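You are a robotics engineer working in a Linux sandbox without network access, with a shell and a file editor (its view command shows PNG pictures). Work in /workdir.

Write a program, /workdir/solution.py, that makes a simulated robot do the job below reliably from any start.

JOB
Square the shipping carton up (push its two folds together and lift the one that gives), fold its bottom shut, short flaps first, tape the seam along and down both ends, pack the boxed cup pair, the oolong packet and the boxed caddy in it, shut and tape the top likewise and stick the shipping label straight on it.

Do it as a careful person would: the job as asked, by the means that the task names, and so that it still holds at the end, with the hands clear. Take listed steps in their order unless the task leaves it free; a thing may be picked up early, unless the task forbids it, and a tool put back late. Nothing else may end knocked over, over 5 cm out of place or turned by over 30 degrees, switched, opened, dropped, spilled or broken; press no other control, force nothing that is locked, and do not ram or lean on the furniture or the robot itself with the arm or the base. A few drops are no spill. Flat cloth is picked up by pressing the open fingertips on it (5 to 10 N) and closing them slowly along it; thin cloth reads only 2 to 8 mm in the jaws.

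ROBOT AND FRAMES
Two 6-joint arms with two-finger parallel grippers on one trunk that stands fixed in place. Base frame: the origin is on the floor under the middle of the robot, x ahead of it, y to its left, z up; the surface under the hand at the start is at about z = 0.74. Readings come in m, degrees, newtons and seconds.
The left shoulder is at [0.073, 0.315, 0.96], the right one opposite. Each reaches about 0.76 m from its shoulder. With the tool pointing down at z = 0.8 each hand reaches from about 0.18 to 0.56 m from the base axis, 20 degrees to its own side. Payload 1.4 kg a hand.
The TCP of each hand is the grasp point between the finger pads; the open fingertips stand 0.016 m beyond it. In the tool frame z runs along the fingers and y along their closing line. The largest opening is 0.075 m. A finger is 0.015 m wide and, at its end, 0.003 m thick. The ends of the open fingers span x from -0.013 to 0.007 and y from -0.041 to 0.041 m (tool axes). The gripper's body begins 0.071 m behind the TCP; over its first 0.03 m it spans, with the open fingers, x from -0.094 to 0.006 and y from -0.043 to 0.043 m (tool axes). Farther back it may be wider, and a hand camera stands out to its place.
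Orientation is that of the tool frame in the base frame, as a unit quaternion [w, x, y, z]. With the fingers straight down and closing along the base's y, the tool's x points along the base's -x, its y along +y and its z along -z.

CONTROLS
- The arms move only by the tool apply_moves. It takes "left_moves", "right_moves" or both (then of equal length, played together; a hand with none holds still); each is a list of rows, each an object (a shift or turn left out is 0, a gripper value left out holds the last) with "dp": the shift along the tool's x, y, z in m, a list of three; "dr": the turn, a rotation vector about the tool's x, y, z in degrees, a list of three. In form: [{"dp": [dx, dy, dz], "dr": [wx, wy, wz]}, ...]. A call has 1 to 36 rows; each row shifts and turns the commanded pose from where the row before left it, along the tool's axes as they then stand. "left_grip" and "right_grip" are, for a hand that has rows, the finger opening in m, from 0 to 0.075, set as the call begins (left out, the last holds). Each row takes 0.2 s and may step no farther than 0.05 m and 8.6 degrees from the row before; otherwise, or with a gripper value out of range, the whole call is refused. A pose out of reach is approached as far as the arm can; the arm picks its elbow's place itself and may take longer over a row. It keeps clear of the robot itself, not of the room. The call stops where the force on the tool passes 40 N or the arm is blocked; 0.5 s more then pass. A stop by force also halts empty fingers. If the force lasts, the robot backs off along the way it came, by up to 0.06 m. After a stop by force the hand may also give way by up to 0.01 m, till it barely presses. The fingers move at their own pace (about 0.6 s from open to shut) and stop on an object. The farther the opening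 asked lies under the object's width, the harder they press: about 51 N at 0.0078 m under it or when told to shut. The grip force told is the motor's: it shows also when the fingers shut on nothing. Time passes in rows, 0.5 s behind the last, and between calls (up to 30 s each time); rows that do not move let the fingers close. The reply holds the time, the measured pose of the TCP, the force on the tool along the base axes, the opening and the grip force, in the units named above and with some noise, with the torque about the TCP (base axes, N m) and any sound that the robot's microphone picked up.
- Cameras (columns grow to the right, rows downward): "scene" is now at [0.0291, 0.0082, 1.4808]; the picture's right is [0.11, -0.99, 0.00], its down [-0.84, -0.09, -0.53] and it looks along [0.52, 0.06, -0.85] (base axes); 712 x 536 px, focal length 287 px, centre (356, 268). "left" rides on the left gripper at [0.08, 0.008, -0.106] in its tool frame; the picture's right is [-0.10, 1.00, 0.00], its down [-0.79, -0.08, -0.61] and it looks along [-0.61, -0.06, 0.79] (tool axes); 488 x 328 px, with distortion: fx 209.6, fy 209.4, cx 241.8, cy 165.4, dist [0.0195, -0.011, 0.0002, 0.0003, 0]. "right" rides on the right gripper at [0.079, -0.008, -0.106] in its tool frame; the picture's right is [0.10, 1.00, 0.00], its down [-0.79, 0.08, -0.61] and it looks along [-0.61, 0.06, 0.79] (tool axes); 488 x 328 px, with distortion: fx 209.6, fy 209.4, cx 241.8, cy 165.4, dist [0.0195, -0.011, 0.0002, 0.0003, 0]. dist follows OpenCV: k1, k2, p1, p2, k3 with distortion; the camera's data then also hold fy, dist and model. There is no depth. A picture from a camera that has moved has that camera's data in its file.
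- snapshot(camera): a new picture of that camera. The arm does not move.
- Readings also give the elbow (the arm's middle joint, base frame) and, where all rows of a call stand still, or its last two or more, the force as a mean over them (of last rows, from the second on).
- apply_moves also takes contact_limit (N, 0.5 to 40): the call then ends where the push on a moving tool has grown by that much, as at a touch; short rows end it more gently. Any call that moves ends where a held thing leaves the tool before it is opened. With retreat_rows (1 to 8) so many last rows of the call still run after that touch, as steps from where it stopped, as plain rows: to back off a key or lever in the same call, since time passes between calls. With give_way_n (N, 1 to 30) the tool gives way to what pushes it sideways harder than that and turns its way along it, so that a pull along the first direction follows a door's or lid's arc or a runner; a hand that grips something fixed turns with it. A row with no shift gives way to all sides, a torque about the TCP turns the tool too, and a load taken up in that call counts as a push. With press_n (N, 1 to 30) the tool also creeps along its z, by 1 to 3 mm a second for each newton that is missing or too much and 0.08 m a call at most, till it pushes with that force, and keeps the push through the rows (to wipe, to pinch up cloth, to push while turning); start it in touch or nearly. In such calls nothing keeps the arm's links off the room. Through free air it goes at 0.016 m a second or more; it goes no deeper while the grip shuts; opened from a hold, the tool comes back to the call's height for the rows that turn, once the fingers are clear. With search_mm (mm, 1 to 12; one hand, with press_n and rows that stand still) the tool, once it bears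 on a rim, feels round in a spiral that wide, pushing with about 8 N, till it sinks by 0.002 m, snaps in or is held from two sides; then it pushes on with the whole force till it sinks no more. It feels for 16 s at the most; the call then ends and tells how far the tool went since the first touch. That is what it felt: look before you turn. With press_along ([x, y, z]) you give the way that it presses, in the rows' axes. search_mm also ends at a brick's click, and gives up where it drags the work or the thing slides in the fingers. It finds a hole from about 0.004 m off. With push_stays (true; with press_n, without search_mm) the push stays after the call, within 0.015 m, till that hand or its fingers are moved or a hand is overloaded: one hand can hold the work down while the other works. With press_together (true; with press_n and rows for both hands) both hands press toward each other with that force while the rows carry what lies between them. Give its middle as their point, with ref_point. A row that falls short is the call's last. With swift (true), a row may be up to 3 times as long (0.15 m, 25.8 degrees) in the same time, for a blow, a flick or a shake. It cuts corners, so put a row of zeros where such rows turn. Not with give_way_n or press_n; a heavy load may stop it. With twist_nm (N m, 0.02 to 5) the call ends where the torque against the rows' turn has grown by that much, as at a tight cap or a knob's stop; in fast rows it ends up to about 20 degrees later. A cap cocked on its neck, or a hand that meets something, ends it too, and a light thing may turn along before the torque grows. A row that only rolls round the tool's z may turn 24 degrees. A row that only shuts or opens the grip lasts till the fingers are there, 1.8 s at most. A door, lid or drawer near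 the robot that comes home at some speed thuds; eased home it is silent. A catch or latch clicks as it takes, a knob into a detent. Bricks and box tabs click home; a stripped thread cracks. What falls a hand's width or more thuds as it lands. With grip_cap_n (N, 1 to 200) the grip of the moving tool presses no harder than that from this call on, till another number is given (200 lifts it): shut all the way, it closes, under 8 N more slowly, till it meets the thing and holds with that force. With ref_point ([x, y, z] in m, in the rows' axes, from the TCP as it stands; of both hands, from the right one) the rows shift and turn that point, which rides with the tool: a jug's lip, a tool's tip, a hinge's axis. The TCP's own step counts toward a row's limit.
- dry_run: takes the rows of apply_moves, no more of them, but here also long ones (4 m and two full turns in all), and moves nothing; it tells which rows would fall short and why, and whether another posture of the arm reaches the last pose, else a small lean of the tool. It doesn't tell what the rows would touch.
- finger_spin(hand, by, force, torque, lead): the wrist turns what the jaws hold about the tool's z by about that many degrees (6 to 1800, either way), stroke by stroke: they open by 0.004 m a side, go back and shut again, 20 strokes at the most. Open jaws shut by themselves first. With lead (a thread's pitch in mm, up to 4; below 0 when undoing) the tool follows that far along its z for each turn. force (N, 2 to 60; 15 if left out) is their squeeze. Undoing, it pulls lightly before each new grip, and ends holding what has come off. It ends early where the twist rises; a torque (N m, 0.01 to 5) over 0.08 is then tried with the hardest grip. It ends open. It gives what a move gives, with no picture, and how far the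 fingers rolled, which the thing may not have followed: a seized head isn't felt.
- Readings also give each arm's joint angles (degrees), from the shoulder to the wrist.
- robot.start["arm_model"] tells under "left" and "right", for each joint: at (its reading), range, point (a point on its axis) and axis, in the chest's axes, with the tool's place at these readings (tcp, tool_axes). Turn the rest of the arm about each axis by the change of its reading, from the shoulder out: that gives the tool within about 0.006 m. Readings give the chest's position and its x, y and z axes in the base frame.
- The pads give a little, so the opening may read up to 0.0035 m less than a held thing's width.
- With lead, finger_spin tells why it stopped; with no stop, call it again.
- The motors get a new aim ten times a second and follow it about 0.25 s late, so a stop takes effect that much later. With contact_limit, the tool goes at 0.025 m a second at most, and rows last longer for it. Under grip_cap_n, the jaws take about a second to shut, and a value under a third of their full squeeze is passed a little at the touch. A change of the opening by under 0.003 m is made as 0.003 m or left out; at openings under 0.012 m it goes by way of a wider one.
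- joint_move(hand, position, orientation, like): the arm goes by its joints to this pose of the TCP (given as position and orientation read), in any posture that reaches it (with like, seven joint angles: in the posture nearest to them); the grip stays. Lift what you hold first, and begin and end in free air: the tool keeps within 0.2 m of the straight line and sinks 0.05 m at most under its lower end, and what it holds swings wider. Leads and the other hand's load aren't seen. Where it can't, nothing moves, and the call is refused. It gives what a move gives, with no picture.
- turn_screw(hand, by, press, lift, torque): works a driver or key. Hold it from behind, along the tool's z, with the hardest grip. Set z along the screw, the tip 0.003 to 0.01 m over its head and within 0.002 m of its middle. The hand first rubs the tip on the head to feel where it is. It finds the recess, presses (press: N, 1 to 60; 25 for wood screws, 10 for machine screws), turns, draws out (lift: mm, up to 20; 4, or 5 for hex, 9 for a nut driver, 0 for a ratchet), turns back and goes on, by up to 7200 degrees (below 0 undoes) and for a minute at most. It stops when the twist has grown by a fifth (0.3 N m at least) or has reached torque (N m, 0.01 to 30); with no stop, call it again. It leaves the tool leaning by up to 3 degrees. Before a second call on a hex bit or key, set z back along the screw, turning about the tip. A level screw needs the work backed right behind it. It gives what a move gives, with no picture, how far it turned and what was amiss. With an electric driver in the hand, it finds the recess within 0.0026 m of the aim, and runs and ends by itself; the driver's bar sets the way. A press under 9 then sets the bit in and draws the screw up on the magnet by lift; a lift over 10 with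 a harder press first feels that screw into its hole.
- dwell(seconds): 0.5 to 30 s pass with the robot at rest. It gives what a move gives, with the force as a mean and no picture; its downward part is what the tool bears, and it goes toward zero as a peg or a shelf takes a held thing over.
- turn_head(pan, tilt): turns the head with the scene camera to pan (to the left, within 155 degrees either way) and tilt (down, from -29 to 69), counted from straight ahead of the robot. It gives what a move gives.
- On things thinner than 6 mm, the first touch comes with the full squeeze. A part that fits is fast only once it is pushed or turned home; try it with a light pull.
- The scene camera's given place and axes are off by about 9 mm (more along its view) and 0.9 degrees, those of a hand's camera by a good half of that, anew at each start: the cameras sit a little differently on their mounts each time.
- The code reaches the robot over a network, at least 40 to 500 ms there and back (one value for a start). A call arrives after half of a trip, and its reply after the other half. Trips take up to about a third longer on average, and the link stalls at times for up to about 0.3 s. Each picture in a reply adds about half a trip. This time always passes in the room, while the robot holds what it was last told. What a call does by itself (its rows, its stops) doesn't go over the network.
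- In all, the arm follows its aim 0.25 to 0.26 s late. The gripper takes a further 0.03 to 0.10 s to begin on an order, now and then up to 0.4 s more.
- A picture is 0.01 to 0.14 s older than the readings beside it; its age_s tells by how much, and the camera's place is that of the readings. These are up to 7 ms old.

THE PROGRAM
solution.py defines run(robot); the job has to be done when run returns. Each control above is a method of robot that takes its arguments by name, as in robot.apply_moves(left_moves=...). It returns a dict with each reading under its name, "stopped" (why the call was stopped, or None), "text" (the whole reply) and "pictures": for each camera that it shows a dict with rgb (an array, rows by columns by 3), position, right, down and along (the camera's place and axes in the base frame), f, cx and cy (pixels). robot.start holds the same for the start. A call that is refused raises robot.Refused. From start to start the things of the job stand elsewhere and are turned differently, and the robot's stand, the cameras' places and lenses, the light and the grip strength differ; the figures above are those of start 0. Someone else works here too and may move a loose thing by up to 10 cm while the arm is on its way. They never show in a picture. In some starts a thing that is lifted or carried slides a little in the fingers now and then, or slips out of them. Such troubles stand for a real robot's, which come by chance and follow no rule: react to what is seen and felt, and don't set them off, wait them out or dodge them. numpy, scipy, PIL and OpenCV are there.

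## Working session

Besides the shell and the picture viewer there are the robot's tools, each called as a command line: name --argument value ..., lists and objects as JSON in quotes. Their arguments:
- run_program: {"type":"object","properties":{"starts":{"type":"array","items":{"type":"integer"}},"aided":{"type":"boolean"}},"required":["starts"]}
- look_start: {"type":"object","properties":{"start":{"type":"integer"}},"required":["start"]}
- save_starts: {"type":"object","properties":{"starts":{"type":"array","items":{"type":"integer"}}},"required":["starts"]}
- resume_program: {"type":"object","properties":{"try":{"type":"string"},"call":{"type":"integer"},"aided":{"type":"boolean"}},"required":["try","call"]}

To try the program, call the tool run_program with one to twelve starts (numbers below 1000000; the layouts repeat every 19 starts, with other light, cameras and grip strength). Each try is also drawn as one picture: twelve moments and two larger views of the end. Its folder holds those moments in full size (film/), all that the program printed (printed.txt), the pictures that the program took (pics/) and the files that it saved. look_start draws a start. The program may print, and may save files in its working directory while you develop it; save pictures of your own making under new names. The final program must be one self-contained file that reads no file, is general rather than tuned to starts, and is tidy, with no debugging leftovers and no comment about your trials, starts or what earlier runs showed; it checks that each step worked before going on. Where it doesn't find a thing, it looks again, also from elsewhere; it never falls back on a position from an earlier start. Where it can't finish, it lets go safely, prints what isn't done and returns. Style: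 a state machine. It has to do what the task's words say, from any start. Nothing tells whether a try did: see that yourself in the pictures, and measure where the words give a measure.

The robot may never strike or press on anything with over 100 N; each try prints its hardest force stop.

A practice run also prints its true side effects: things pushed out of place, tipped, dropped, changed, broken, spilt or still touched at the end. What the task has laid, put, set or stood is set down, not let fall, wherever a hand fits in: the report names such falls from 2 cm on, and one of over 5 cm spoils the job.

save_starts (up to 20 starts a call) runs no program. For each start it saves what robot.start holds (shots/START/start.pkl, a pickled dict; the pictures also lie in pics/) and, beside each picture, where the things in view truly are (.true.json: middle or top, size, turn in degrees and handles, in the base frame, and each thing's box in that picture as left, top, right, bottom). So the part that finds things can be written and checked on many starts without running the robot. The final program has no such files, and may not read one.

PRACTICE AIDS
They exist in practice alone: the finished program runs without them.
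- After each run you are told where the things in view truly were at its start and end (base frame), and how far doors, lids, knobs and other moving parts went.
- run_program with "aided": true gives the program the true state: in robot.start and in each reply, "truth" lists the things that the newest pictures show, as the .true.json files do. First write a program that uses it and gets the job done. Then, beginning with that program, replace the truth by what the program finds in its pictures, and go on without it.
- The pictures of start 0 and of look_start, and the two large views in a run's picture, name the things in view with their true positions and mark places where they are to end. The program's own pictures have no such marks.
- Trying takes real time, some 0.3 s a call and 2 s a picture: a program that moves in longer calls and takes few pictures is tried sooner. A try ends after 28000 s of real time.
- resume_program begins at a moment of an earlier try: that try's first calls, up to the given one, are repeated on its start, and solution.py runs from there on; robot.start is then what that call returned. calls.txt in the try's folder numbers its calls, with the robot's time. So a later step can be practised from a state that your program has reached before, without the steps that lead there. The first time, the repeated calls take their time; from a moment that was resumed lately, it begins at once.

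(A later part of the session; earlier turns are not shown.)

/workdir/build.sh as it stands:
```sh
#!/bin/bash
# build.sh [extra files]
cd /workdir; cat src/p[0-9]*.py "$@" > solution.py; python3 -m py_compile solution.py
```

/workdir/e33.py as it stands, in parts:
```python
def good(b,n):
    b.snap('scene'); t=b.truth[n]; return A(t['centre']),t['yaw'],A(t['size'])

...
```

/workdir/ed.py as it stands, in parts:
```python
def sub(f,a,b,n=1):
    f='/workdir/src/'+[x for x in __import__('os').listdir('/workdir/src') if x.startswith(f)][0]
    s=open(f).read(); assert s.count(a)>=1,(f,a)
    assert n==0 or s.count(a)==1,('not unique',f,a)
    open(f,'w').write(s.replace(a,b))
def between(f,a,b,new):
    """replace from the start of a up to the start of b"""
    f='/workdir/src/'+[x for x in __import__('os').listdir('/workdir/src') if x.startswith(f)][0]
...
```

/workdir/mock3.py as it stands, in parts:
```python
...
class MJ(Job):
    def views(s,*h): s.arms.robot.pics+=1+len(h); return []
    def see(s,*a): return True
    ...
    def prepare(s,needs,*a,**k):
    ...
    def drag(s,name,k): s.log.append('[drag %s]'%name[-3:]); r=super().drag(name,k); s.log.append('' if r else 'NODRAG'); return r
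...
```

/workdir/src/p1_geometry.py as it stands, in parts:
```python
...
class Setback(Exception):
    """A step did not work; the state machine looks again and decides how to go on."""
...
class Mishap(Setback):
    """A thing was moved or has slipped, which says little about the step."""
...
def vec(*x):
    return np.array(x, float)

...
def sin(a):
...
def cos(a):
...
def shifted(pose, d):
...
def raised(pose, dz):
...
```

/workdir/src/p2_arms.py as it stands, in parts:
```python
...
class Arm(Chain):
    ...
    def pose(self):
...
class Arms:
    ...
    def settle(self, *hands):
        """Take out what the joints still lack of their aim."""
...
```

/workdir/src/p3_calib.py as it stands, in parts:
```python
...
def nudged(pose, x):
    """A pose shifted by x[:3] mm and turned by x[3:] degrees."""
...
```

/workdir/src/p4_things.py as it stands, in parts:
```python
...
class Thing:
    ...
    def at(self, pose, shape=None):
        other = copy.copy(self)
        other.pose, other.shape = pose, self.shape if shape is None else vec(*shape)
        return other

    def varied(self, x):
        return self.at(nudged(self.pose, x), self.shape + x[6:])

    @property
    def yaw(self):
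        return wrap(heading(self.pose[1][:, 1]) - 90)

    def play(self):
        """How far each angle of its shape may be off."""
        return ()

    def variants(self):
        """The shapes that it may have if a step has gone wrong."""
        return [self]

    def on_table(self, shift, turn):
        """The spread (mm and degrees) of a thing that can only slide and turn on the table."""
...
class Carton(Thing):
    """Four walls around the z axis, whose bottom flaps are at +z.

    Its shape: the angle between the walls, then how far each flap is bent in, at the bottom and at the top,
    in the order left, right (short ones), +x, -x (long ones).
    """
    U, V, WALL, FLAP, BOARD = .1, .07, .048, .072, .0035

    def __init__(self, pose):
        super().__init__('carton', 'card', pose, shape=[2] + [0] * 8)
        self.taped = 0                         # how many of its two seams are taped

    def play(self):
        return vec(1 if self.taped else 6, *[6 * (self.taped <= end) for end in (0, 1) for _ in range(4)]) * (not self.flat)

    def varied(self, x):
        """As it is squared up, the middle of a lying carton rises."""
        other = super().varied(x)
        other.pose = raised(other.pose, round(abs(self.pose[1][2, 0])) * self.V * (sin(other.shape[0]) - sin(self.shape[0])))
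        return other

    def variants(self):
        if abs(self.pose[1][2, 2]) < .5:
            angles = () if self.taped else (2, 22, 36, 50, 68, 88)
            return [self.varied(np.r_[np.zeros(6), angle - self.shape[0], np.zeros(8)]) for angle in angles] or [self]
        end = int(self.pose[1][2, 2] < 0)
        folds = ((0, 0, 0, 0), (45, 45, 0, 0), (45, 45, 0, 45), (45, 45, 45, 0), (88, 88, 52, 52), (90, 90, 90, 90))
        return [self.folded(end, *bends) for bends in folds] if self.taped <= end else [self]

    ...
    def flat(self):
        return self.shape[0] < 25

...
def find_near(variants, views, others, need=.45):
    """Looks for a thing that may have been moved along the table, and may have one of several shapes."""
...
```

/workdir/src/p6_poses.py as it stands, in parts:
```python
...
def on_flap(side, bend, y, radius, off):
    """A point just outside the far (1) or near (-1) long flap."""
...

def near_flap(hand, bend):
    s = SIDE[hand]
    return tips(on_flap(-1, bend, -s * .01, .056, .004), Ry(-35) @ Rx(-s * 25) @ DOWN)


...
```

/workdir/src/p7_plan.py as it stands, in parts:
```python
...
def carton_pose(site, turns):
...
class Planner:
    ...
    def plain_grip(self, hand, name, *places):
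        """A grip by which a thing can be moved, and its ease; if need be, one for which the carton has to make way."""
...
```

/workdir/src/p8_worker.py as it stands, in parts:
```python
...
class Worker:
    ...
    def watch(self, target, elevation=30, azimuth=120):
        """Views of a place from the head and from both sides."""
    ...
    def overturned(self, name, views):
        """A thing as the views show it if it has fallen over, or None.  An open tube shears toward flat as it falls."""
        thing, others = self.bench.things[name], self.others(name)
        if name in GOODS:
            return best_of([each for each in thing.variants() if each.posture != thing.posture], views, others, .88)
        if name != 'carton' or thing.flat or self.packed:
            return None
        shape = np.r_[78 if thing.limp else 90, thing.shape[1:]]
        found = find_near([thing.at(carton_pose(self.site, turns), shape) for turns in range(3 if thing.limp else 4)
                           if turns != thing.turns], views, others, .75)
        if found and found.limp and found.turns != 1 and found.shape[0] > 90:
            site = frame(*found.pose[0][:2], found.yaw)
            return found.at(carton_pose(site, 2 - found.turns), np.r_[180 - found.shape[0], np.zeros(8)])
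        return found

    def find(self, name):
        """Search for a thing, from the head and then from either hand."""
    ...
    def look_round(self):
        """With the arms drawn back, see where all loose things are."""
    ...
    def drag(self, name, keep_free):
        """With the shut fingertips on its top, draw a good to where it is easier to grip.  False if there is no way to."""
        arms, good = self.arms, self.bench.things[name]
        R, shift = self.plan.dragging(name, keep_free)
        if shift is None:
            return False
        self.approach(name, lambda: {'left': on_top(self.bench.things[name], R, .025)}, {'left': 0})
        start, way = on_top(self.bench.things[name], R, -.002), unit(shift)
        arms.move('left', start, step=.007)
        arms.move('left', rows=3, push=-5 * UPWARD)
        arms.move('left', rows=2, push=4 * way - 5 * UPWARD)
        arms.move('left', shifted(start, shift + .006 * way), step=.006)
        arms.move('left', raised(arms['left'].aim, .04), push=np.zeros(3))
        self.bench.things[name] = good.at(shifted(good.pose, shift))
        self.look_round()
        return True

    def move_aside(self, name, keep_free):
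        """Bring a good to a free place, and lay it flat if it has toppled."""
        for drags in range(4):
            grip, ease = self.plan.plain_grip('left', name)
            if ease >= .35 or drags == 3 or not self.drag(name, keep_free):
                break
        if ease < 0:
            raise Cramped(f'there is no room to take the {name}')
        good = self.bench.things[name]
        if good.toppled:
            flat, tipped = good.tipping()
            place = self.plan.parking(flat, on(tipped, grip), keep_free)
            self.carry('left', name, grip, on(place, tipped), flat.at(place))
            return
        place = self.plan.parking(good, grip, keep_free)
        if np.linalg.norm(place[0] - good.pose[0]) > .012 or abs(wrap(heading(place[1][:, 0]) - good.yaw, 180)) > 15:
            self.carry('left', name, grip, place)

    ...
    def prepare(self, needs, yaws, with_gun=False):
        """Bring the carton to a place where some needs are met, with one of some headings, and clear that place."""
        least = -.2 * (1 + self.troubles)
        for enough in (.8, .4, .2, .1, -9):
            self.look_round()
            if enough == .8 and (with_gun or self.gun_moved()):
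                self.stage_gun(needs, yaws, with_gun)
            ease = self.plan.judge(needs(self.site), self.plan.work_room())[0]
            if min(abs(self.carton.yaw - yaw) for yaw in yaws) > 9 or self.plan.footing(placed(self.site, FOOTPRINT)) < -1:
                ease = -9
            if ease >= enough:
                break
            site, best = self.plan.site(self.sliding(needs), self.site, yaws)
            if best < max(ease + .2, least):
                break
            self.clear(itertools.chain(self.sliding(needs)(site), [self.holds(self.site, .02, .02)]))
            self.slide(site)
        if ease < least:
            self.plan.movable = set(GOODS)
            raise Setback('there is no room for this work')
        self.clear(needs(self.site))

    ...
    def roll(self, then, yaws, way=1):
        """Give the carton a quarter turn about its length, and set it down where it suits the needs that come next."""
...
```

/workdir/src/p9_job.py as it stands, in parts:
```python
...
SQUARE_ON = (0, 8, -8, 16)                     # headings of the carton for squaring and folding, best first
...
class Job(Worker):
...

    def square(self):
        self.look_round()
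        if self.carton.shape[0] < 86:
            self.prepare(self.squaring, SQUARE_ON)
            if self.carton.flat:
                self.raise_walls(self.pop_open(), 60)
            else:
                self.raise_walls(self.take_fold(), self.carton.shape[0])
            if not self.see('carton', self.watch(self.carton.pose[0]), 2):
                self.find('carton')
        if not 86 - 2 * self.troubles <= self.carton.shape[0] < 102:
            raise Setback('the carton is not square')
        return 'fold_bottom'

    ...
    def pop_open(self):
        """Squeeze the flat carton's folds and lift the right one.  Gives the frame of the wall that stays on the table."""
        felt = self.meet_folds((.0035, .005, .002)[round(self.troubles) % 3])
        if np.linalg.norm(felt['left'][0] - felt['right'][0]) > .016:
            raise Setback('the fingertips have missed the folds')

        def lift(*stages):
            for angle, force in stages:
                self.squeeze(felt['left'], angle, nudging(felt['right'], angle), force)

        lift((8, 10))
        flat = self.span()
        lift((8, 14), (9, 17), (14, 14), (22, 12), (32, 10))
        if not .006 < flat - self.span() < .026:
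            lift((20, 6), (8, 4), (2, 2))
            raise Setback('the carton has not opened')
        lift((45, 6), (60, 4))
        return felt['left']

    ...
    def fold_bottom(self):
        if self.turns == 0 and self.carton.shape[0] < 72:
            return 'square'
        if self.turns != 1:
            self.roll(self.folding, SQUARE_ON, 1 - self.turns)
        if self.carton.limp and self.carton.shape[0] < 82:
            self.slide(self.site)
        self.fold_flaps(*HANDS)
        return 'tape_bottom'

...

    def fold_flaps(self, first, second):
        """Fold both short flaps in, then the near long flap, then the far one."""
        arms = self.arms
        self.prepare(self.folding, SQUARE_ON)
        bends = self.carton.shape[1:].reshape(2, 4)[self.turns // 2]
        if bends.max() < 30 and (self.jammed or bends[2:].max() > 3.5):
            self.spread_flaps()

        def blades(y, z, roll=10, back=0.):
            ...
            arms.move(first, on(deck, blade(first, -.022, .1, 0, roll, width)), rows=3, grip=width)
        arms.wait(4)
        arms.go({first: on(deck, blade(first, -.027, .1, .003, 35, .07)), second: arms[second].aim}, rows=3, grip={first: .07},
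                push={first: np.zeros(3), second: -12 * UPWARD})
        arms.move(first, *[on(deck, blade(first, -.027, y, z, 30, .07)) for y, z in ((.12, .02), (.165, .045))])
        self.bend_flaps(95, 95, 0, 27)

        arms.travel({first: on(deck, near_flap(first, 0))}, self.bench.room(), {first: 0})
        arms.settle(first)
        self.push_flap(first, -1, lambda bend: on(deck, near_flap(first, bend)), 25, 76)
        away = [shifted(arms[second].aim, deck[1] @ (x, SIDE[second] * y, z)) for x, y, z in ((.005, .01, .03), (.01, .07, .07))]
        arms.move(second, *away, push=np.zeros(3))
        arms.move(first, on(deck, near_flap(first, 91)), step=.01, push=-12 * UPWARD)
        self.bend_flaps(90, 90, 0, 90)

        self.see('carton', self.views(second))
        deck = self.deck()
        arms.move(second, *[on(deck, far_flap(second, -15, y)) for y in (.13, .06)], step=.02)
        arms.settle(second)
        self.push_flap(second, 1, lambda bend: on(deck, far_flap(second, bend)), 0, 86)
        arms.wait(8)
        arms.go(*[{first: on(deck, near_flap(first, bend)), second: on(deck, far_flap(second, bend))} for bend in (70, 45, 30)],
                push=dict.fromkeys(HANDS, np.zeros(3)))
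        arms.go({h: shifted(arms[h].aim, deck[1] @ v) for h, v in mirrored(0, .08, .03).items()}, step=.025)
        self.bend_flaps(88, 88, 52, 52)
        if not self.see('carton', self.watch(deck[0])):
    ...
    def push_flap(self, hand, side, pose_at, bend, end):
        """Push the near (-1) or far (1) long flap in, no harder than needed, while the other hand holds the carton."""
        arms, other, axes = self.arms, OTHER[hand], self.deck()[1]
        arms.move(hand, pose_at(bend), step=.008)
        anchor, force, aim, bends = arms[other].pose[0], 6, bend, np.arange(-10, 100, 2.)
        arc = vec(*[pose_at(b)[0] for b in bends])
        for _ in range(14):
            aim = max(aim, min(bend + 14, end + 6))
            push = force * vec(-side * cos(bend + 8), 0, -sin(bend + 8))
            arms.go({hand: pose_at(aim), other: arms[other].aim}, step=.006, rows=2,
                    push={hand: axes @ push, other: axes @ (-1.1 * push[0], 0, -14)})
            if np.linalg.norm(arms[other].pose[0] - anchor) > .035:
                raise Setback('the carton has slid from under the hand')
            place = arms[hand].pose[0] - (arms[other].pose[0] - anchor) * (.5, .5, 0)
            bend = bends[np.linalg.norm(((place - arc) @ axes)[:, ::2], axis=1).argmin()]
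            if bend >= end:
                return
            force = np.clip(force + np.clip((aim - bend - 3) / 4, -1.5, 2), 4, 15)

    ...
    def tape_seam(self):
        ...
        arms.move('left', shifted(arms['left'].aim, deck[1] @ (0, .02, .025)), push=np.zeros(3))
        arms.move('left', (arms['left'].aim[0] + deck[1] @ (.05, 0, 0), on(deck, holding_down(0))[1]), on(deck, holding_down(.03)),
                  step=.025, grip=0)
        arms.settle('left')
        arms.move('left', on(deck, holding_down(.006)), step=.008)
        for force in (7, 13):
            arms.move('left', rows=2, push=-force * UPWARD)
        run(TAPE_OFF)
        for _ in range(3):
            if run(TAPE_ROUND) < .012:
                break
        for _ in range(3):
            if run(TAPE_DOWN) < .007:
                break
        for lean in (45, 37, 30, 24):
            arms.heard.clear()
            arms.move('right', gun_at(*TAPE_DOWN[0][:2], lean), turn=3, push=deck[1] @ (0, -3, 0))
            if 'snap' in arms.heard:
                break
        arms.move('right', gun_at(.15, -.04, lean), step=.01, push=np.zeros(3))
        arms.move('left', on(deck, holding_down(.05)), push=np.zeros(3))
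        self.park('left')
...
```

```bash
cd /workdir && cat > tmp/e.py <<'E'
from ed import *
sub('p6',"on_flap(-1, bend, -s * .01, .056, .004)","on_flap(-1, bend, -s * .045, .056, .004)")
sub('p6','''def near_flap(hand, bend):
''','''def near_flap(hand, bend):
    """The fingertips on the near long flap, close to the other hand, round which the carton would turn."""
''')
sub('p9',"push = force * vec(-side * cos(bend + 8), 0, -sin(bend + 8))","push = force * vec(-side * cos(bend + 12), 0, -sin(bend + 12))")
sub('p9','''        arms.settle(first)
        self.push_flap(first, -1,''','''        arms.settle(first)
        deck = self.find_deck(first)
        self.push_flap(first, -1,''')
sub('p9','''        self.see('carton', self.views(second))
        deck = self.deck()
''','''        if arms[first].pose[0][2] < arms[first].aim[0][2] - .02:
            raise Setback('the fingertips have slid off the near flap')
        deck = self.find_deck(second)
''')
sub('p9','''    def fold_flaps(self, first, second):''','''    def find_deck(self, hand):
        if not self.see('carton', self.views(hand)):
            raise Setback('the carton has slid from under the hand')
        return self.deck()

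    def fold_flaps(self, first, second):''')
sub('p9','''        if self.turns == 0 and self.carton.shape[0] < 72:
            return 'square'
        if self.turns != 1:
            self.roll(self.folding, SQUARE_ON, 1 - self.turns)
''','''        if self.turns == 0 and self.carton.shape[0] < 78:
            return 'square'
        while self.turns != 1:
            self.roll(self.folding, SQUARE_ON, -1 if self.turns else 1)
''')
sub('p9','''        self.look_round()
        if self.carton.shape[0] < 86:
            self.prepare(self.squaring, SQUARE_ON)''','''        self.look_round()
        if not self.carton.flat:
            self.gauge()
        if self.carton.shape[0] < 86:
            self.prepare(self.squaring, SQUARE_ON)''')
sub('p9','''            if not self.see('carton', self.watch(self.carton.pose[0]), 2):
                self.find('carton')
        if not 86''','''            self.gauge()
        if not 86''')
sub('p9','''    def square(self):''','''    def gauge(self):
        """Measure the angle between the walls, which only shows from the sides."""
        if not self.see('carton', self.watch(self.carton.pose[0]), 2):
            self.find('carton')

    def square(self):''')
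sub('p9',"[round(self.troubles) % 3])","[round(self.troubles / Mishap.weight) % 3])")
sub('p9',"raise Setback('the fingertips have missed the folds')","raise Mishap('the fingertips have missed the folds')")
sub('p9',"raise Setback('the carton has not opened')","raise Mishap('the carton has not opened')")
sub('p4','''        """As it is squared up, the middle of a lying carton rises."""
        other = super().varied(x)
''','''        """As it is squared up, the middle of a lying carton rises."""
        other = super().varied(x)
        if not self.flat:
            other.shape[0] = max(other.shape[0], self.FLAT)
''')
sub('p4','''            return [self.varied(np.r_[np.zeros(6), angle - self.shape[0], np.zeros(8)]) for angle in angles] or [self]
''','''            return [self.sheared(np.r_[angle, self.shape[1:] * (self.shape[1:] > 15)]) for angle in angles] or [self]
''')
between('p4','    def varied(self, x):\n        """As it is squared','    def variants(self):\n        if abs','''    def sheared(self, shape):
        """As it is squared up, the middle of a lying carton rises."""
        return self.at(raised(self.pose, round(abs(self.pose[1][2, 0])) * self.V * (sin(shape[0]) - sin(self.shape[0]))), shape)

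    def varied(self, x):
        shape = self.shape + x[6:]
        return self.at(nudged(self.pose, x)).sheared(shape if self.flat else np.r_[max(shape[0], self.FLAT), shape[1:]])

''')
sub('p4',"    U, V, WALL, FLAP, BOARD = .1, .07, .048, .072, .0035\n","    U, V, WALL, FLAP, BOARD = .1, .07, .048, .072, .0035\n    FLAT = 25                                  # below this angle it counts as flat\n")
sub('p4',"return self.shape[0] < 25","return self.shape[0] < self.FLAT")
sub('p8','''        found = find_near([thing.at(carton_pose(self.site, turns), shape) for turns in range(3 if thing.limp else 4)
                           if turns != thing.turns], views, others, .75)
        if found and found.limp and''','''        found = find_near([thing.at(carton_pose(self.site, turns), shape) for turns in range(3 if thing.limp else 4)
                           if abs(turns - thing.turns) == 1] + thing.variants(), views, others, .75)
        if found is None or found.turns == thing.turns:
            return None
        if found.limp and''')
sub('p8','''        self.bench.things[name] = good.at(shifted(good.pose, shift))
        self.look_round()
        return True
''','''        self.bench.things[name] = good.at(shifted(good.pose, shift))
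        self.look_round()
        return np.linalg.norm(self.bench.things[name].pose[0] - good.pose[0]) > .008
''')
sub('p8','draw a good to where it is easier to grip.  False if there is no way to.','draw a good to where it is easier to grip.  False if it stays where it is.')
sub('p8','''        for drags in range(4):
            grip, ease = self.plan.plain_grip('left', name)
            if ease >= .35 or drags == 3 or not self.drag(name, keep_free):
                break
        if ease < 0:
''','''        for _ in range(3):
            if self.plan.plain_grip('left', name)[1] >= .35 or not self.drag(name, keep_free):
                break
        grip, ease = self.plan.plain_grip('left', name)
        if ease < self.least_ease:
''')
sub('p8','''        least = -.2 * (1 + self.troubles)
''','')
sub('p8',"if best < max(ease + .2, least):","if best < max(ease + .2, self.least_ease):")
sub('p8',"        if ease < least:\n","        if ease < self.least_ease:\n")
sub('p8','''    @property
    def carton(self):''','''    @property
    def least_ease(self):
        return -.2 * (1 + self.troubles)

    @property
    def carton(self):''')
E
PYTHONPATH=. python3 tmp/e.py && ./build.sh && cat ed.py && grep -n "def sheared" -A10 src/p4_things.py && cat mock3.py
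```

```text
def sub(f,a,b,n=1):
    f='/workdir/src/'+[x for x in __import__('os').listdir('/workdir/src') if x.startswith(f)][0]
    s=open(f).read(); assert s.count(a)>=1,(f,a)
    assert n==0 or s.count(a)==1,('not unique',f,a)
    open(f,'w').write(s.replace(a,b))
def between(f,a,b,new):
    """replace from the start of a up to the start of b"""
    f='/workdir/src/'+[x for x in __import__('os').listdir('/workdir/src') if x.startswith(f)][0]
    s=open(f).read(); assert s.count(a)==1,(f,a,s.count(a)); i=s.index(a); j=s.index(b,i+1) if b else len(s)
    open(f,'w').write(s[:i]+new+s[j:])
220:    def sheared(self, shape):
221-        """As it is squared up, the middle of a lying carton rises."""
222-        return self.at(raised(self.pose, round(abs(self.pose[1][2, 0])) * self.V * (sin(shape[0]) - sin(self.shape[0]))), shape)
223-
224-    def varied(self, x):
225-        shape = self.shape + x[6:]
226-        return self.at(nudged(self.pose, x)).sheared(shape if self.flat else np.r_[max(shape[0], self.FLAT), shape[1:]])
227-
228-    def variants(self):
229-        if abs(self.pose[1][2, 2]) < .5:
230-            angles = () if self.taped else (2, 22, 36, 50, 68, 88)
exec(open('/workdir/load.py').read())
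__name__='__main__'
import json, traceback, io, zlib, time
G_=globals()
class Up(pickle.Unpickler):
    def persistent_load(s,n): return G_.get(n)
MAPS=dict(l.split() for l in open('/workdir/maps.txt'))
def rundir(r): return sorted(glob.glob('/workdir/runs/'+r))[0]
def load_ck(r):
    r,_,n=MAPS.get(r,r).partition('@'); f=rundir(r)+'/ck_%04d.z'%int(n) if n else sorted(glob.glob(rundir(r)+'/ck_*'))[0]
    return Up(io.BytesIO(zlib.decompress(open(f,'rb').read()))).load()[0]
class Mock:
    class Refused(Exception): pass
    def __init__(s,J):
        s.job=J; s.r={'text':'','stopped':None,'time':0}; s.calls=s.pics=0
        for h in HANDS: s.r[h+'_joint angles']=list(np.insert(J.arms[h].read,2,0)); s.r[h+'_width']=J.arms[h].width
    def joint_move(s,**k): return dict(s.r)
    def apply_moves(s,**k):
        s.calls+=1; n=set(); J=s.job
        for h in HANDS:
            rows=k.get(h+'_moves')
            if h+'_grip' in k: assert rows and 0<=k[h+'_grip']<=.075; s.r[h+'_width']=k[h+'_grip'] if k[h+'_grip'] or 'grip_cap_n' not in k else .05 if h=='left' else .022
            if not rows: continue
            n.add(len(rows)); assert 0<len(rows)<=36; a=J.arms[h]
            for r in rows: assert np.linalg.norm(r['dp'])<=.05 and np.linalg.norm(r['dr'])<=8.6
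            q=a.ik(a.aim)[0]; s.r[h+'_joint angles']=list(np.insert(q-a.error(q),2,0))
        assert len(n)==1; s.r['time']+=.2*n.pop()+.8
        return dict(s.r)
    def dwell(s,seconds): s.r['time']+=seconds; s.calls+=1; return dict(s.r)
V=int(os.environ.get('V',0))
def explain(J,needs,room=None,width=.03):
    room=room or J.bench.room('carton',*GOODS); out=[]; work=None
    for k,nd in enumerate(needs):
        if isinstance(nd,Thing): work=Room(nd.boxes()); continue
        if isinstance(nd,tuple): nn=list(nd[0]); out.append((J.plan.judge(nn,nd[1])[0],'%d(%s)'%(k,explain(J,nn,nd[1])))); continue
        if isinstance(nd,dict):
            Bs={}
            for h,p in nd.items():
                q,m=J.arms[h].ik(p); B=Bs[h]=np.vstack(J.arms[h].ball_groups(q,width)); G=[room.gap(b[None]) for b in B]; i=np.argmin(G); GB=[BODY.gap(b[None]) for b in B[5:]]
                out+=[(m/6,'%d%s joint%d'%(k,h[0],np.argmin(np.minimum(q-J.arms[h].limits[:,0],J.arms[h].limits[:,1]-q))+1)),(G[i]/.02,'%d%s ball%d@%s'%(k,h[0],i,np.round(B[i,:3]*100).astype(int))),(min(GB)/.012,'%d%s body%d'%(k,h[0],5+np.argmin(GB)))]
                if work: out.append((work.gap(B[:11])/.01,'%d%s work'%(k,h[0])))
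            if len(Bs)==2: out.append((min(ball_gap(Bs['left'][:11],Bs['right']),ball_gap(Bs['left'],Bs['right'][:11]))/.015,'%d arms'%k))
            work=None
        elif isinstance(nd,np.ndarray): out+=[(room.gap(nd)/.015,'%d balls'%k),(BODY.gap(nd)/.015,'%d ballsbody'%k)]
        else: out.append((nd,'%d num'%k))
    return ', '.join('%s %.1f'%(b,a) for a,b in sorted(out)[:3])
class MJ(Job):
    def views(s,*h): s.arms.robot.pics+=1+len(h); return []
    def see(s,*a): return True
    def check_hold(s,*a): s.views(*a)
    def give_up(s): pass
    def back_off(s,t):
        if str(t)=='moved': s.setbacks.clear(); return
        s.log.append('FAIL '+str(sys.exc_info()[1])+' '+'/'.join(f.name for f in traceback.extract_tb(sys.exc_info()[2])[1:]))
    def check_tape(s): s.watch(s.deck()[0],35,100); s.carton.taped+=1
    def prepare(s,needs,*a,**k):
        super().prepare(needs,*a,**k); e=s.plan.judge(needs(s.site),s.bench.room('carton',*GOODS))[0]
        s.log.append('%s(%d,%d,%d)%.1f'%(needs.__name__[:2],*np.round(s.site[0][:2]*100),round(s.carton.yaw),e))
        if e<V/10: s.log.append('{'+explain(s,needs(s.site))+'}')
        if 0: s.frames.append((s.log[-1],copy.copy(s.bench),dict(s.bench.things)))
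    def drag(s,name,k): s.log.append('[drag %s]'%name[-3:]); r=super().drag(name,k); s.log.append('' if r else 'NODRAG'); return r
    def fallen_in(s,name): return False
    def aim_label(s): s.travel({'right': on(s.deck(), laying(35, z=.03))}); return s.deck()
    def fold_top(s): return 'done' if s.victim is not None else super().fold_top()
    def approach(s,name,*a):
        if name==s.victim:
            s.victim=''; g=s.bench.things[name]; room=s.bench.room(name)
            for _ in range(200):
                d=Rz(s.rng.uniform(0,360))@(s.rng.uniform(.05,.1),0,0); F=shifted(g.pose,d); B=placed(F,g.dots())
                if room.gap(B)>.006 and s.plan.footing(B)>0 and BODY.gap(B)>0: s.bench.things[name]=g.at(F); s.log.append('<<%s to %d,%d>>'%(name[-3:],*np.round(F[0][:2]*100))); break
            s.travel(a[0]()) if 0 else 0; raise Mishap('moved')
        super().approach(name,*a)
    def slide(s,site): s.log.append('>'); super().slide(site)
    def carry(s,hand,name,grip,place,*a): s.log.append('[%s%s]'%(name[-3:],'' if name in GOODS else ' %d,%d,%d'%(*np.round(place[0][:2]*100),round(heading(place[1][:,0]))))); super().carry(hand,name,grip,place,*a)
_look=Eyes.look; Eyes.look=lambda s,*a:None
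def overlap(t,*a): return (1,1) if t.name in GOODS else (0,0)
Carton.near_side=lambda *a:None
def fit(t,*a): t.match=1; return t
_play=Arms.play
def play(s,paths,*a,**k):
    J=s.robot.job
    name=[f.name for f in traceback.extract_stack() if f.name not in('go','move','play','stay','settle','<module>','run','travel','park','<lambda>')][-1]
    if J.victim is not None: return _play(s,paths,*a,**k)
    room=J.bench.room('carton'); cr=Room(J.carton.boxes())
    for i in range(0,len(next(iter(paths.values()))),2):
        Q={h:s[h].ik(paths[h][i] if h in paths else s[h].aim) for h in HANDS}; B={h:s[h].balls(Q[h][0]) for h in HANDS}
        for h in paths:
            for what,g in(('room',room.gap(B[h] if name not in('take','put','pack_good','drag') else B[h][:18])),('body',BODY.gap(B[h][5:])),('arm',ball_gap(B[h],B[OTHER[h]])),('joint',Q[h][1]/1000),('carton',1 if name=='roll' else cr.gap(B[h] if name in('take','put') else B[h][:11]))):
                key=(J.state[:6],name[:8],h[0],what)
                if g<-.001: J.hits[key]=min(J.hits.get(key,0),round(g*1000))
    return _play(s,paths,*a,**k)
Arms.play=play
def job(r):
    r,_,seed=r.partition('+')
    J=MJ.__new__(MJ); J.__dict__=load_ck(r); J.arms.robot=J.eyes.robot=Mock(J); J.log=[]; J.hits={}; J.frames=[]; J.TRIES=.95; J.setbacks.clear()
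    J.taken={}; J.troubles=0; J.plan.movable=set(GOODS); J.lost=set(); J.victim=None; J.jammed=bool(os.environ.get("JAM")); J.__dict__.pop("turns",0)
    J.missed=np.zeros(3); J.carton.match=1
    for D in (J.bench.things, J.packed):
        for n, t in D.items():
            if n in GOODS and t and not isinstance(t, Good): D[n] = Good(n, np.zeros(3), 0).at(t.pose if D is not J.packed else on(inverse(J.site), t.pose))
    if seed: J.rng=np.random.default_rng([int(seed),int(r)]); J.victim=list(GOODS)[int(seed)%3]
    for h in HANDS: J.arms[h].adrift=False
    if '@' not in r: fresh(J,r)
    return J
def remap(J,r):
    d=rundir(MAPS.get(r,r)); f=sorted(glob.glob(d+'/pics/*scene.png'))[1]; pic=json.load(open(f[:-3]+'json')); pic['rgb']=cv2.imread(f)[:,:,::-1].copy()
    class R:
        def snapshot(s,camera): return {'pictures':{'scene':pic}}
    old=J.eyes.robot; J.eyes.robot=R(); v=_look(J.eyes); J.eyes.robot=old; a=J.bench.find_table(v); J.bench.find_clutter(v); bk=frame(*J.bench.things['label feeder'].pose[0][:2],a,TABLE); J.bench.fixed[0]=box(bk,(.1,-2,-1),(.3,2,1)); J.bench.fixed.append(J.bench.further_leaflet(bk))
def fresh(J,r): remap(J,r); J.gun_rest=None
def main():
    import contextlib
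    for r in sys.argv[1:]:
        t=time.time(); J=job(r); m=J.arms.robot
        try:
            with contextlib.redirect_stdout(io.StringIO()): J.run()
        except Exception: traceback.print_exc()
        print(r,' '.join(J.log),'| %d calls %ds'%(m.calls,time.time()-t),' '.join('%s:%d'%('/'.join(k),v) for k,v in J.hits.items()))
#MAIN
main()
```

```bash
cd /workdir && ls && wc -l src/* && cat dev.sh m.sh an.sh lg.sh build.sh
```

```text
__pycache__
an.sh
build.sh
cal1.py
cal2.py
cal3.py
cal4.py
cap.py
ck.py
ctx.sh
dev.sh
e.py
e1.py
e10.py
e11.py
e12.py
e13.py
e14.py
e15.py
e16.py
e17.py
e18.py
e19.py
e2.py
e20.py
e21.py
e22.py
e23.py
e24.py
e25.py
e26.py
e27.py
e28.py
e29.py
e3.py
e30.py
e31.py
e32.py
e33.py
e34.py
e35.py
e36.py
e37.py
e38.py
e4.py
e5.py
e6.py
e7.py
e8.py
e9.py
ed.py
fit.py
fit2.py
grid.py
hc.py
kin.py
last.sh
lay.py
lg.sh
lib0.py
lib1.py
lib2.py
load.py
m.sh
maps.txt
mk.sh
mock.py
mock2.py
mock3.py
mont.py
pics
po.sh
rect.py
replay.py
rt.sh
runs
sf2.py
sf3.py
sf4.py
sf5.py
sf6.py
sf7.py
sfm.py
shots
show.sh
solution.py
src
start0
t.py
tmp
why.py
   247 src/p1_geometry.py
   296 src/p2_arms.py
   273 src/p3_calib.py
   420 src/p4_things.py
   112 src/p5_bench.py
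   153 src/p6_poses.py
   221 src/p7_plan.py
   431 src/p8_worker.py
   633 src/p9_job.py
   138 src/x_dev.py
  2924 total
#!/bin/bash
# dev.sh "settings" [run call]
cd /workdir; ./build.sh src/x_dev.py; echo "$1" >> solution.py
if [ -n "$2" ]; then d=$(ls -d runs/$2* | head -1); f=$(printf "$d/ck_%04d.z" $3); echo "FIRST=$3; SAVED='$(base64 -w0 $f)'" >> solution.py; echo $d $3; fi
python3 -m py_compile solution.py
#!/bin/bash
cd /workdir; echo "$@" | tr ' ' '\n' | xargs -P2 -I{} sh -c 'OMP_NUM_THREADS=1 python3 mock3.py {} > tmp/m{}.txt 2>&1'; for k in "$@"; do cat tmp/m$k.txt | cut -c1-1000; done
#!/bin/bash
# an.sh run : anomalies only
for d in $( [ -d runs/$1 ] && echo runs/$1 || ls -d runs/$1*); do echo "== $d"
grep -E ">>|SETBACK|MISS|found|Error" $d/log.txt | grep -vE "heard: (rip|snap|, )*$" | awk -v a=${2:-0} -v b=${3:-99999} '$1+0>=a && $1+0<=b' | sed 's/  */ /g; s/; the commanded pose is now the measured one//; s/ t[0-9]* / /; s/:[0-9]*\//\//; s/ (the readings are from after the stop)//' | cut -c1-170 | awk '{k=$0; sub(/^[0-9]+/,"",k); gsub(/[0-9-]+/,"",k); if (k!=p) print; p=k}' | head -${N:-14}
done
#!/bin/bash
# lg.sh run [from call] [to call] [v]
for d in $( [ -d runs/$1 ] && echo runs/$1 || ls -d runs/$1*); do echo "== $d"
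awk -v a=${2:-0} -v b=${3:-99999} '($1+0>=a && $1+0<=b)' $d/log.txt | if [ -z "$4" ]; then grep -v '^[0-9]* t[0-9]*      [a-z_]*:[0-9]'; else cat; fi | sed 's/  */ /g; s/^\([0-9]*\) t[0-9]*/\1/' | cut -c1-220
done
#!/bin/bash
# build.sh [extra files]
cd /workdir; cat src/p[0-9]*.py "$@" > solution.py; python3 -m py_compile solution.py
```

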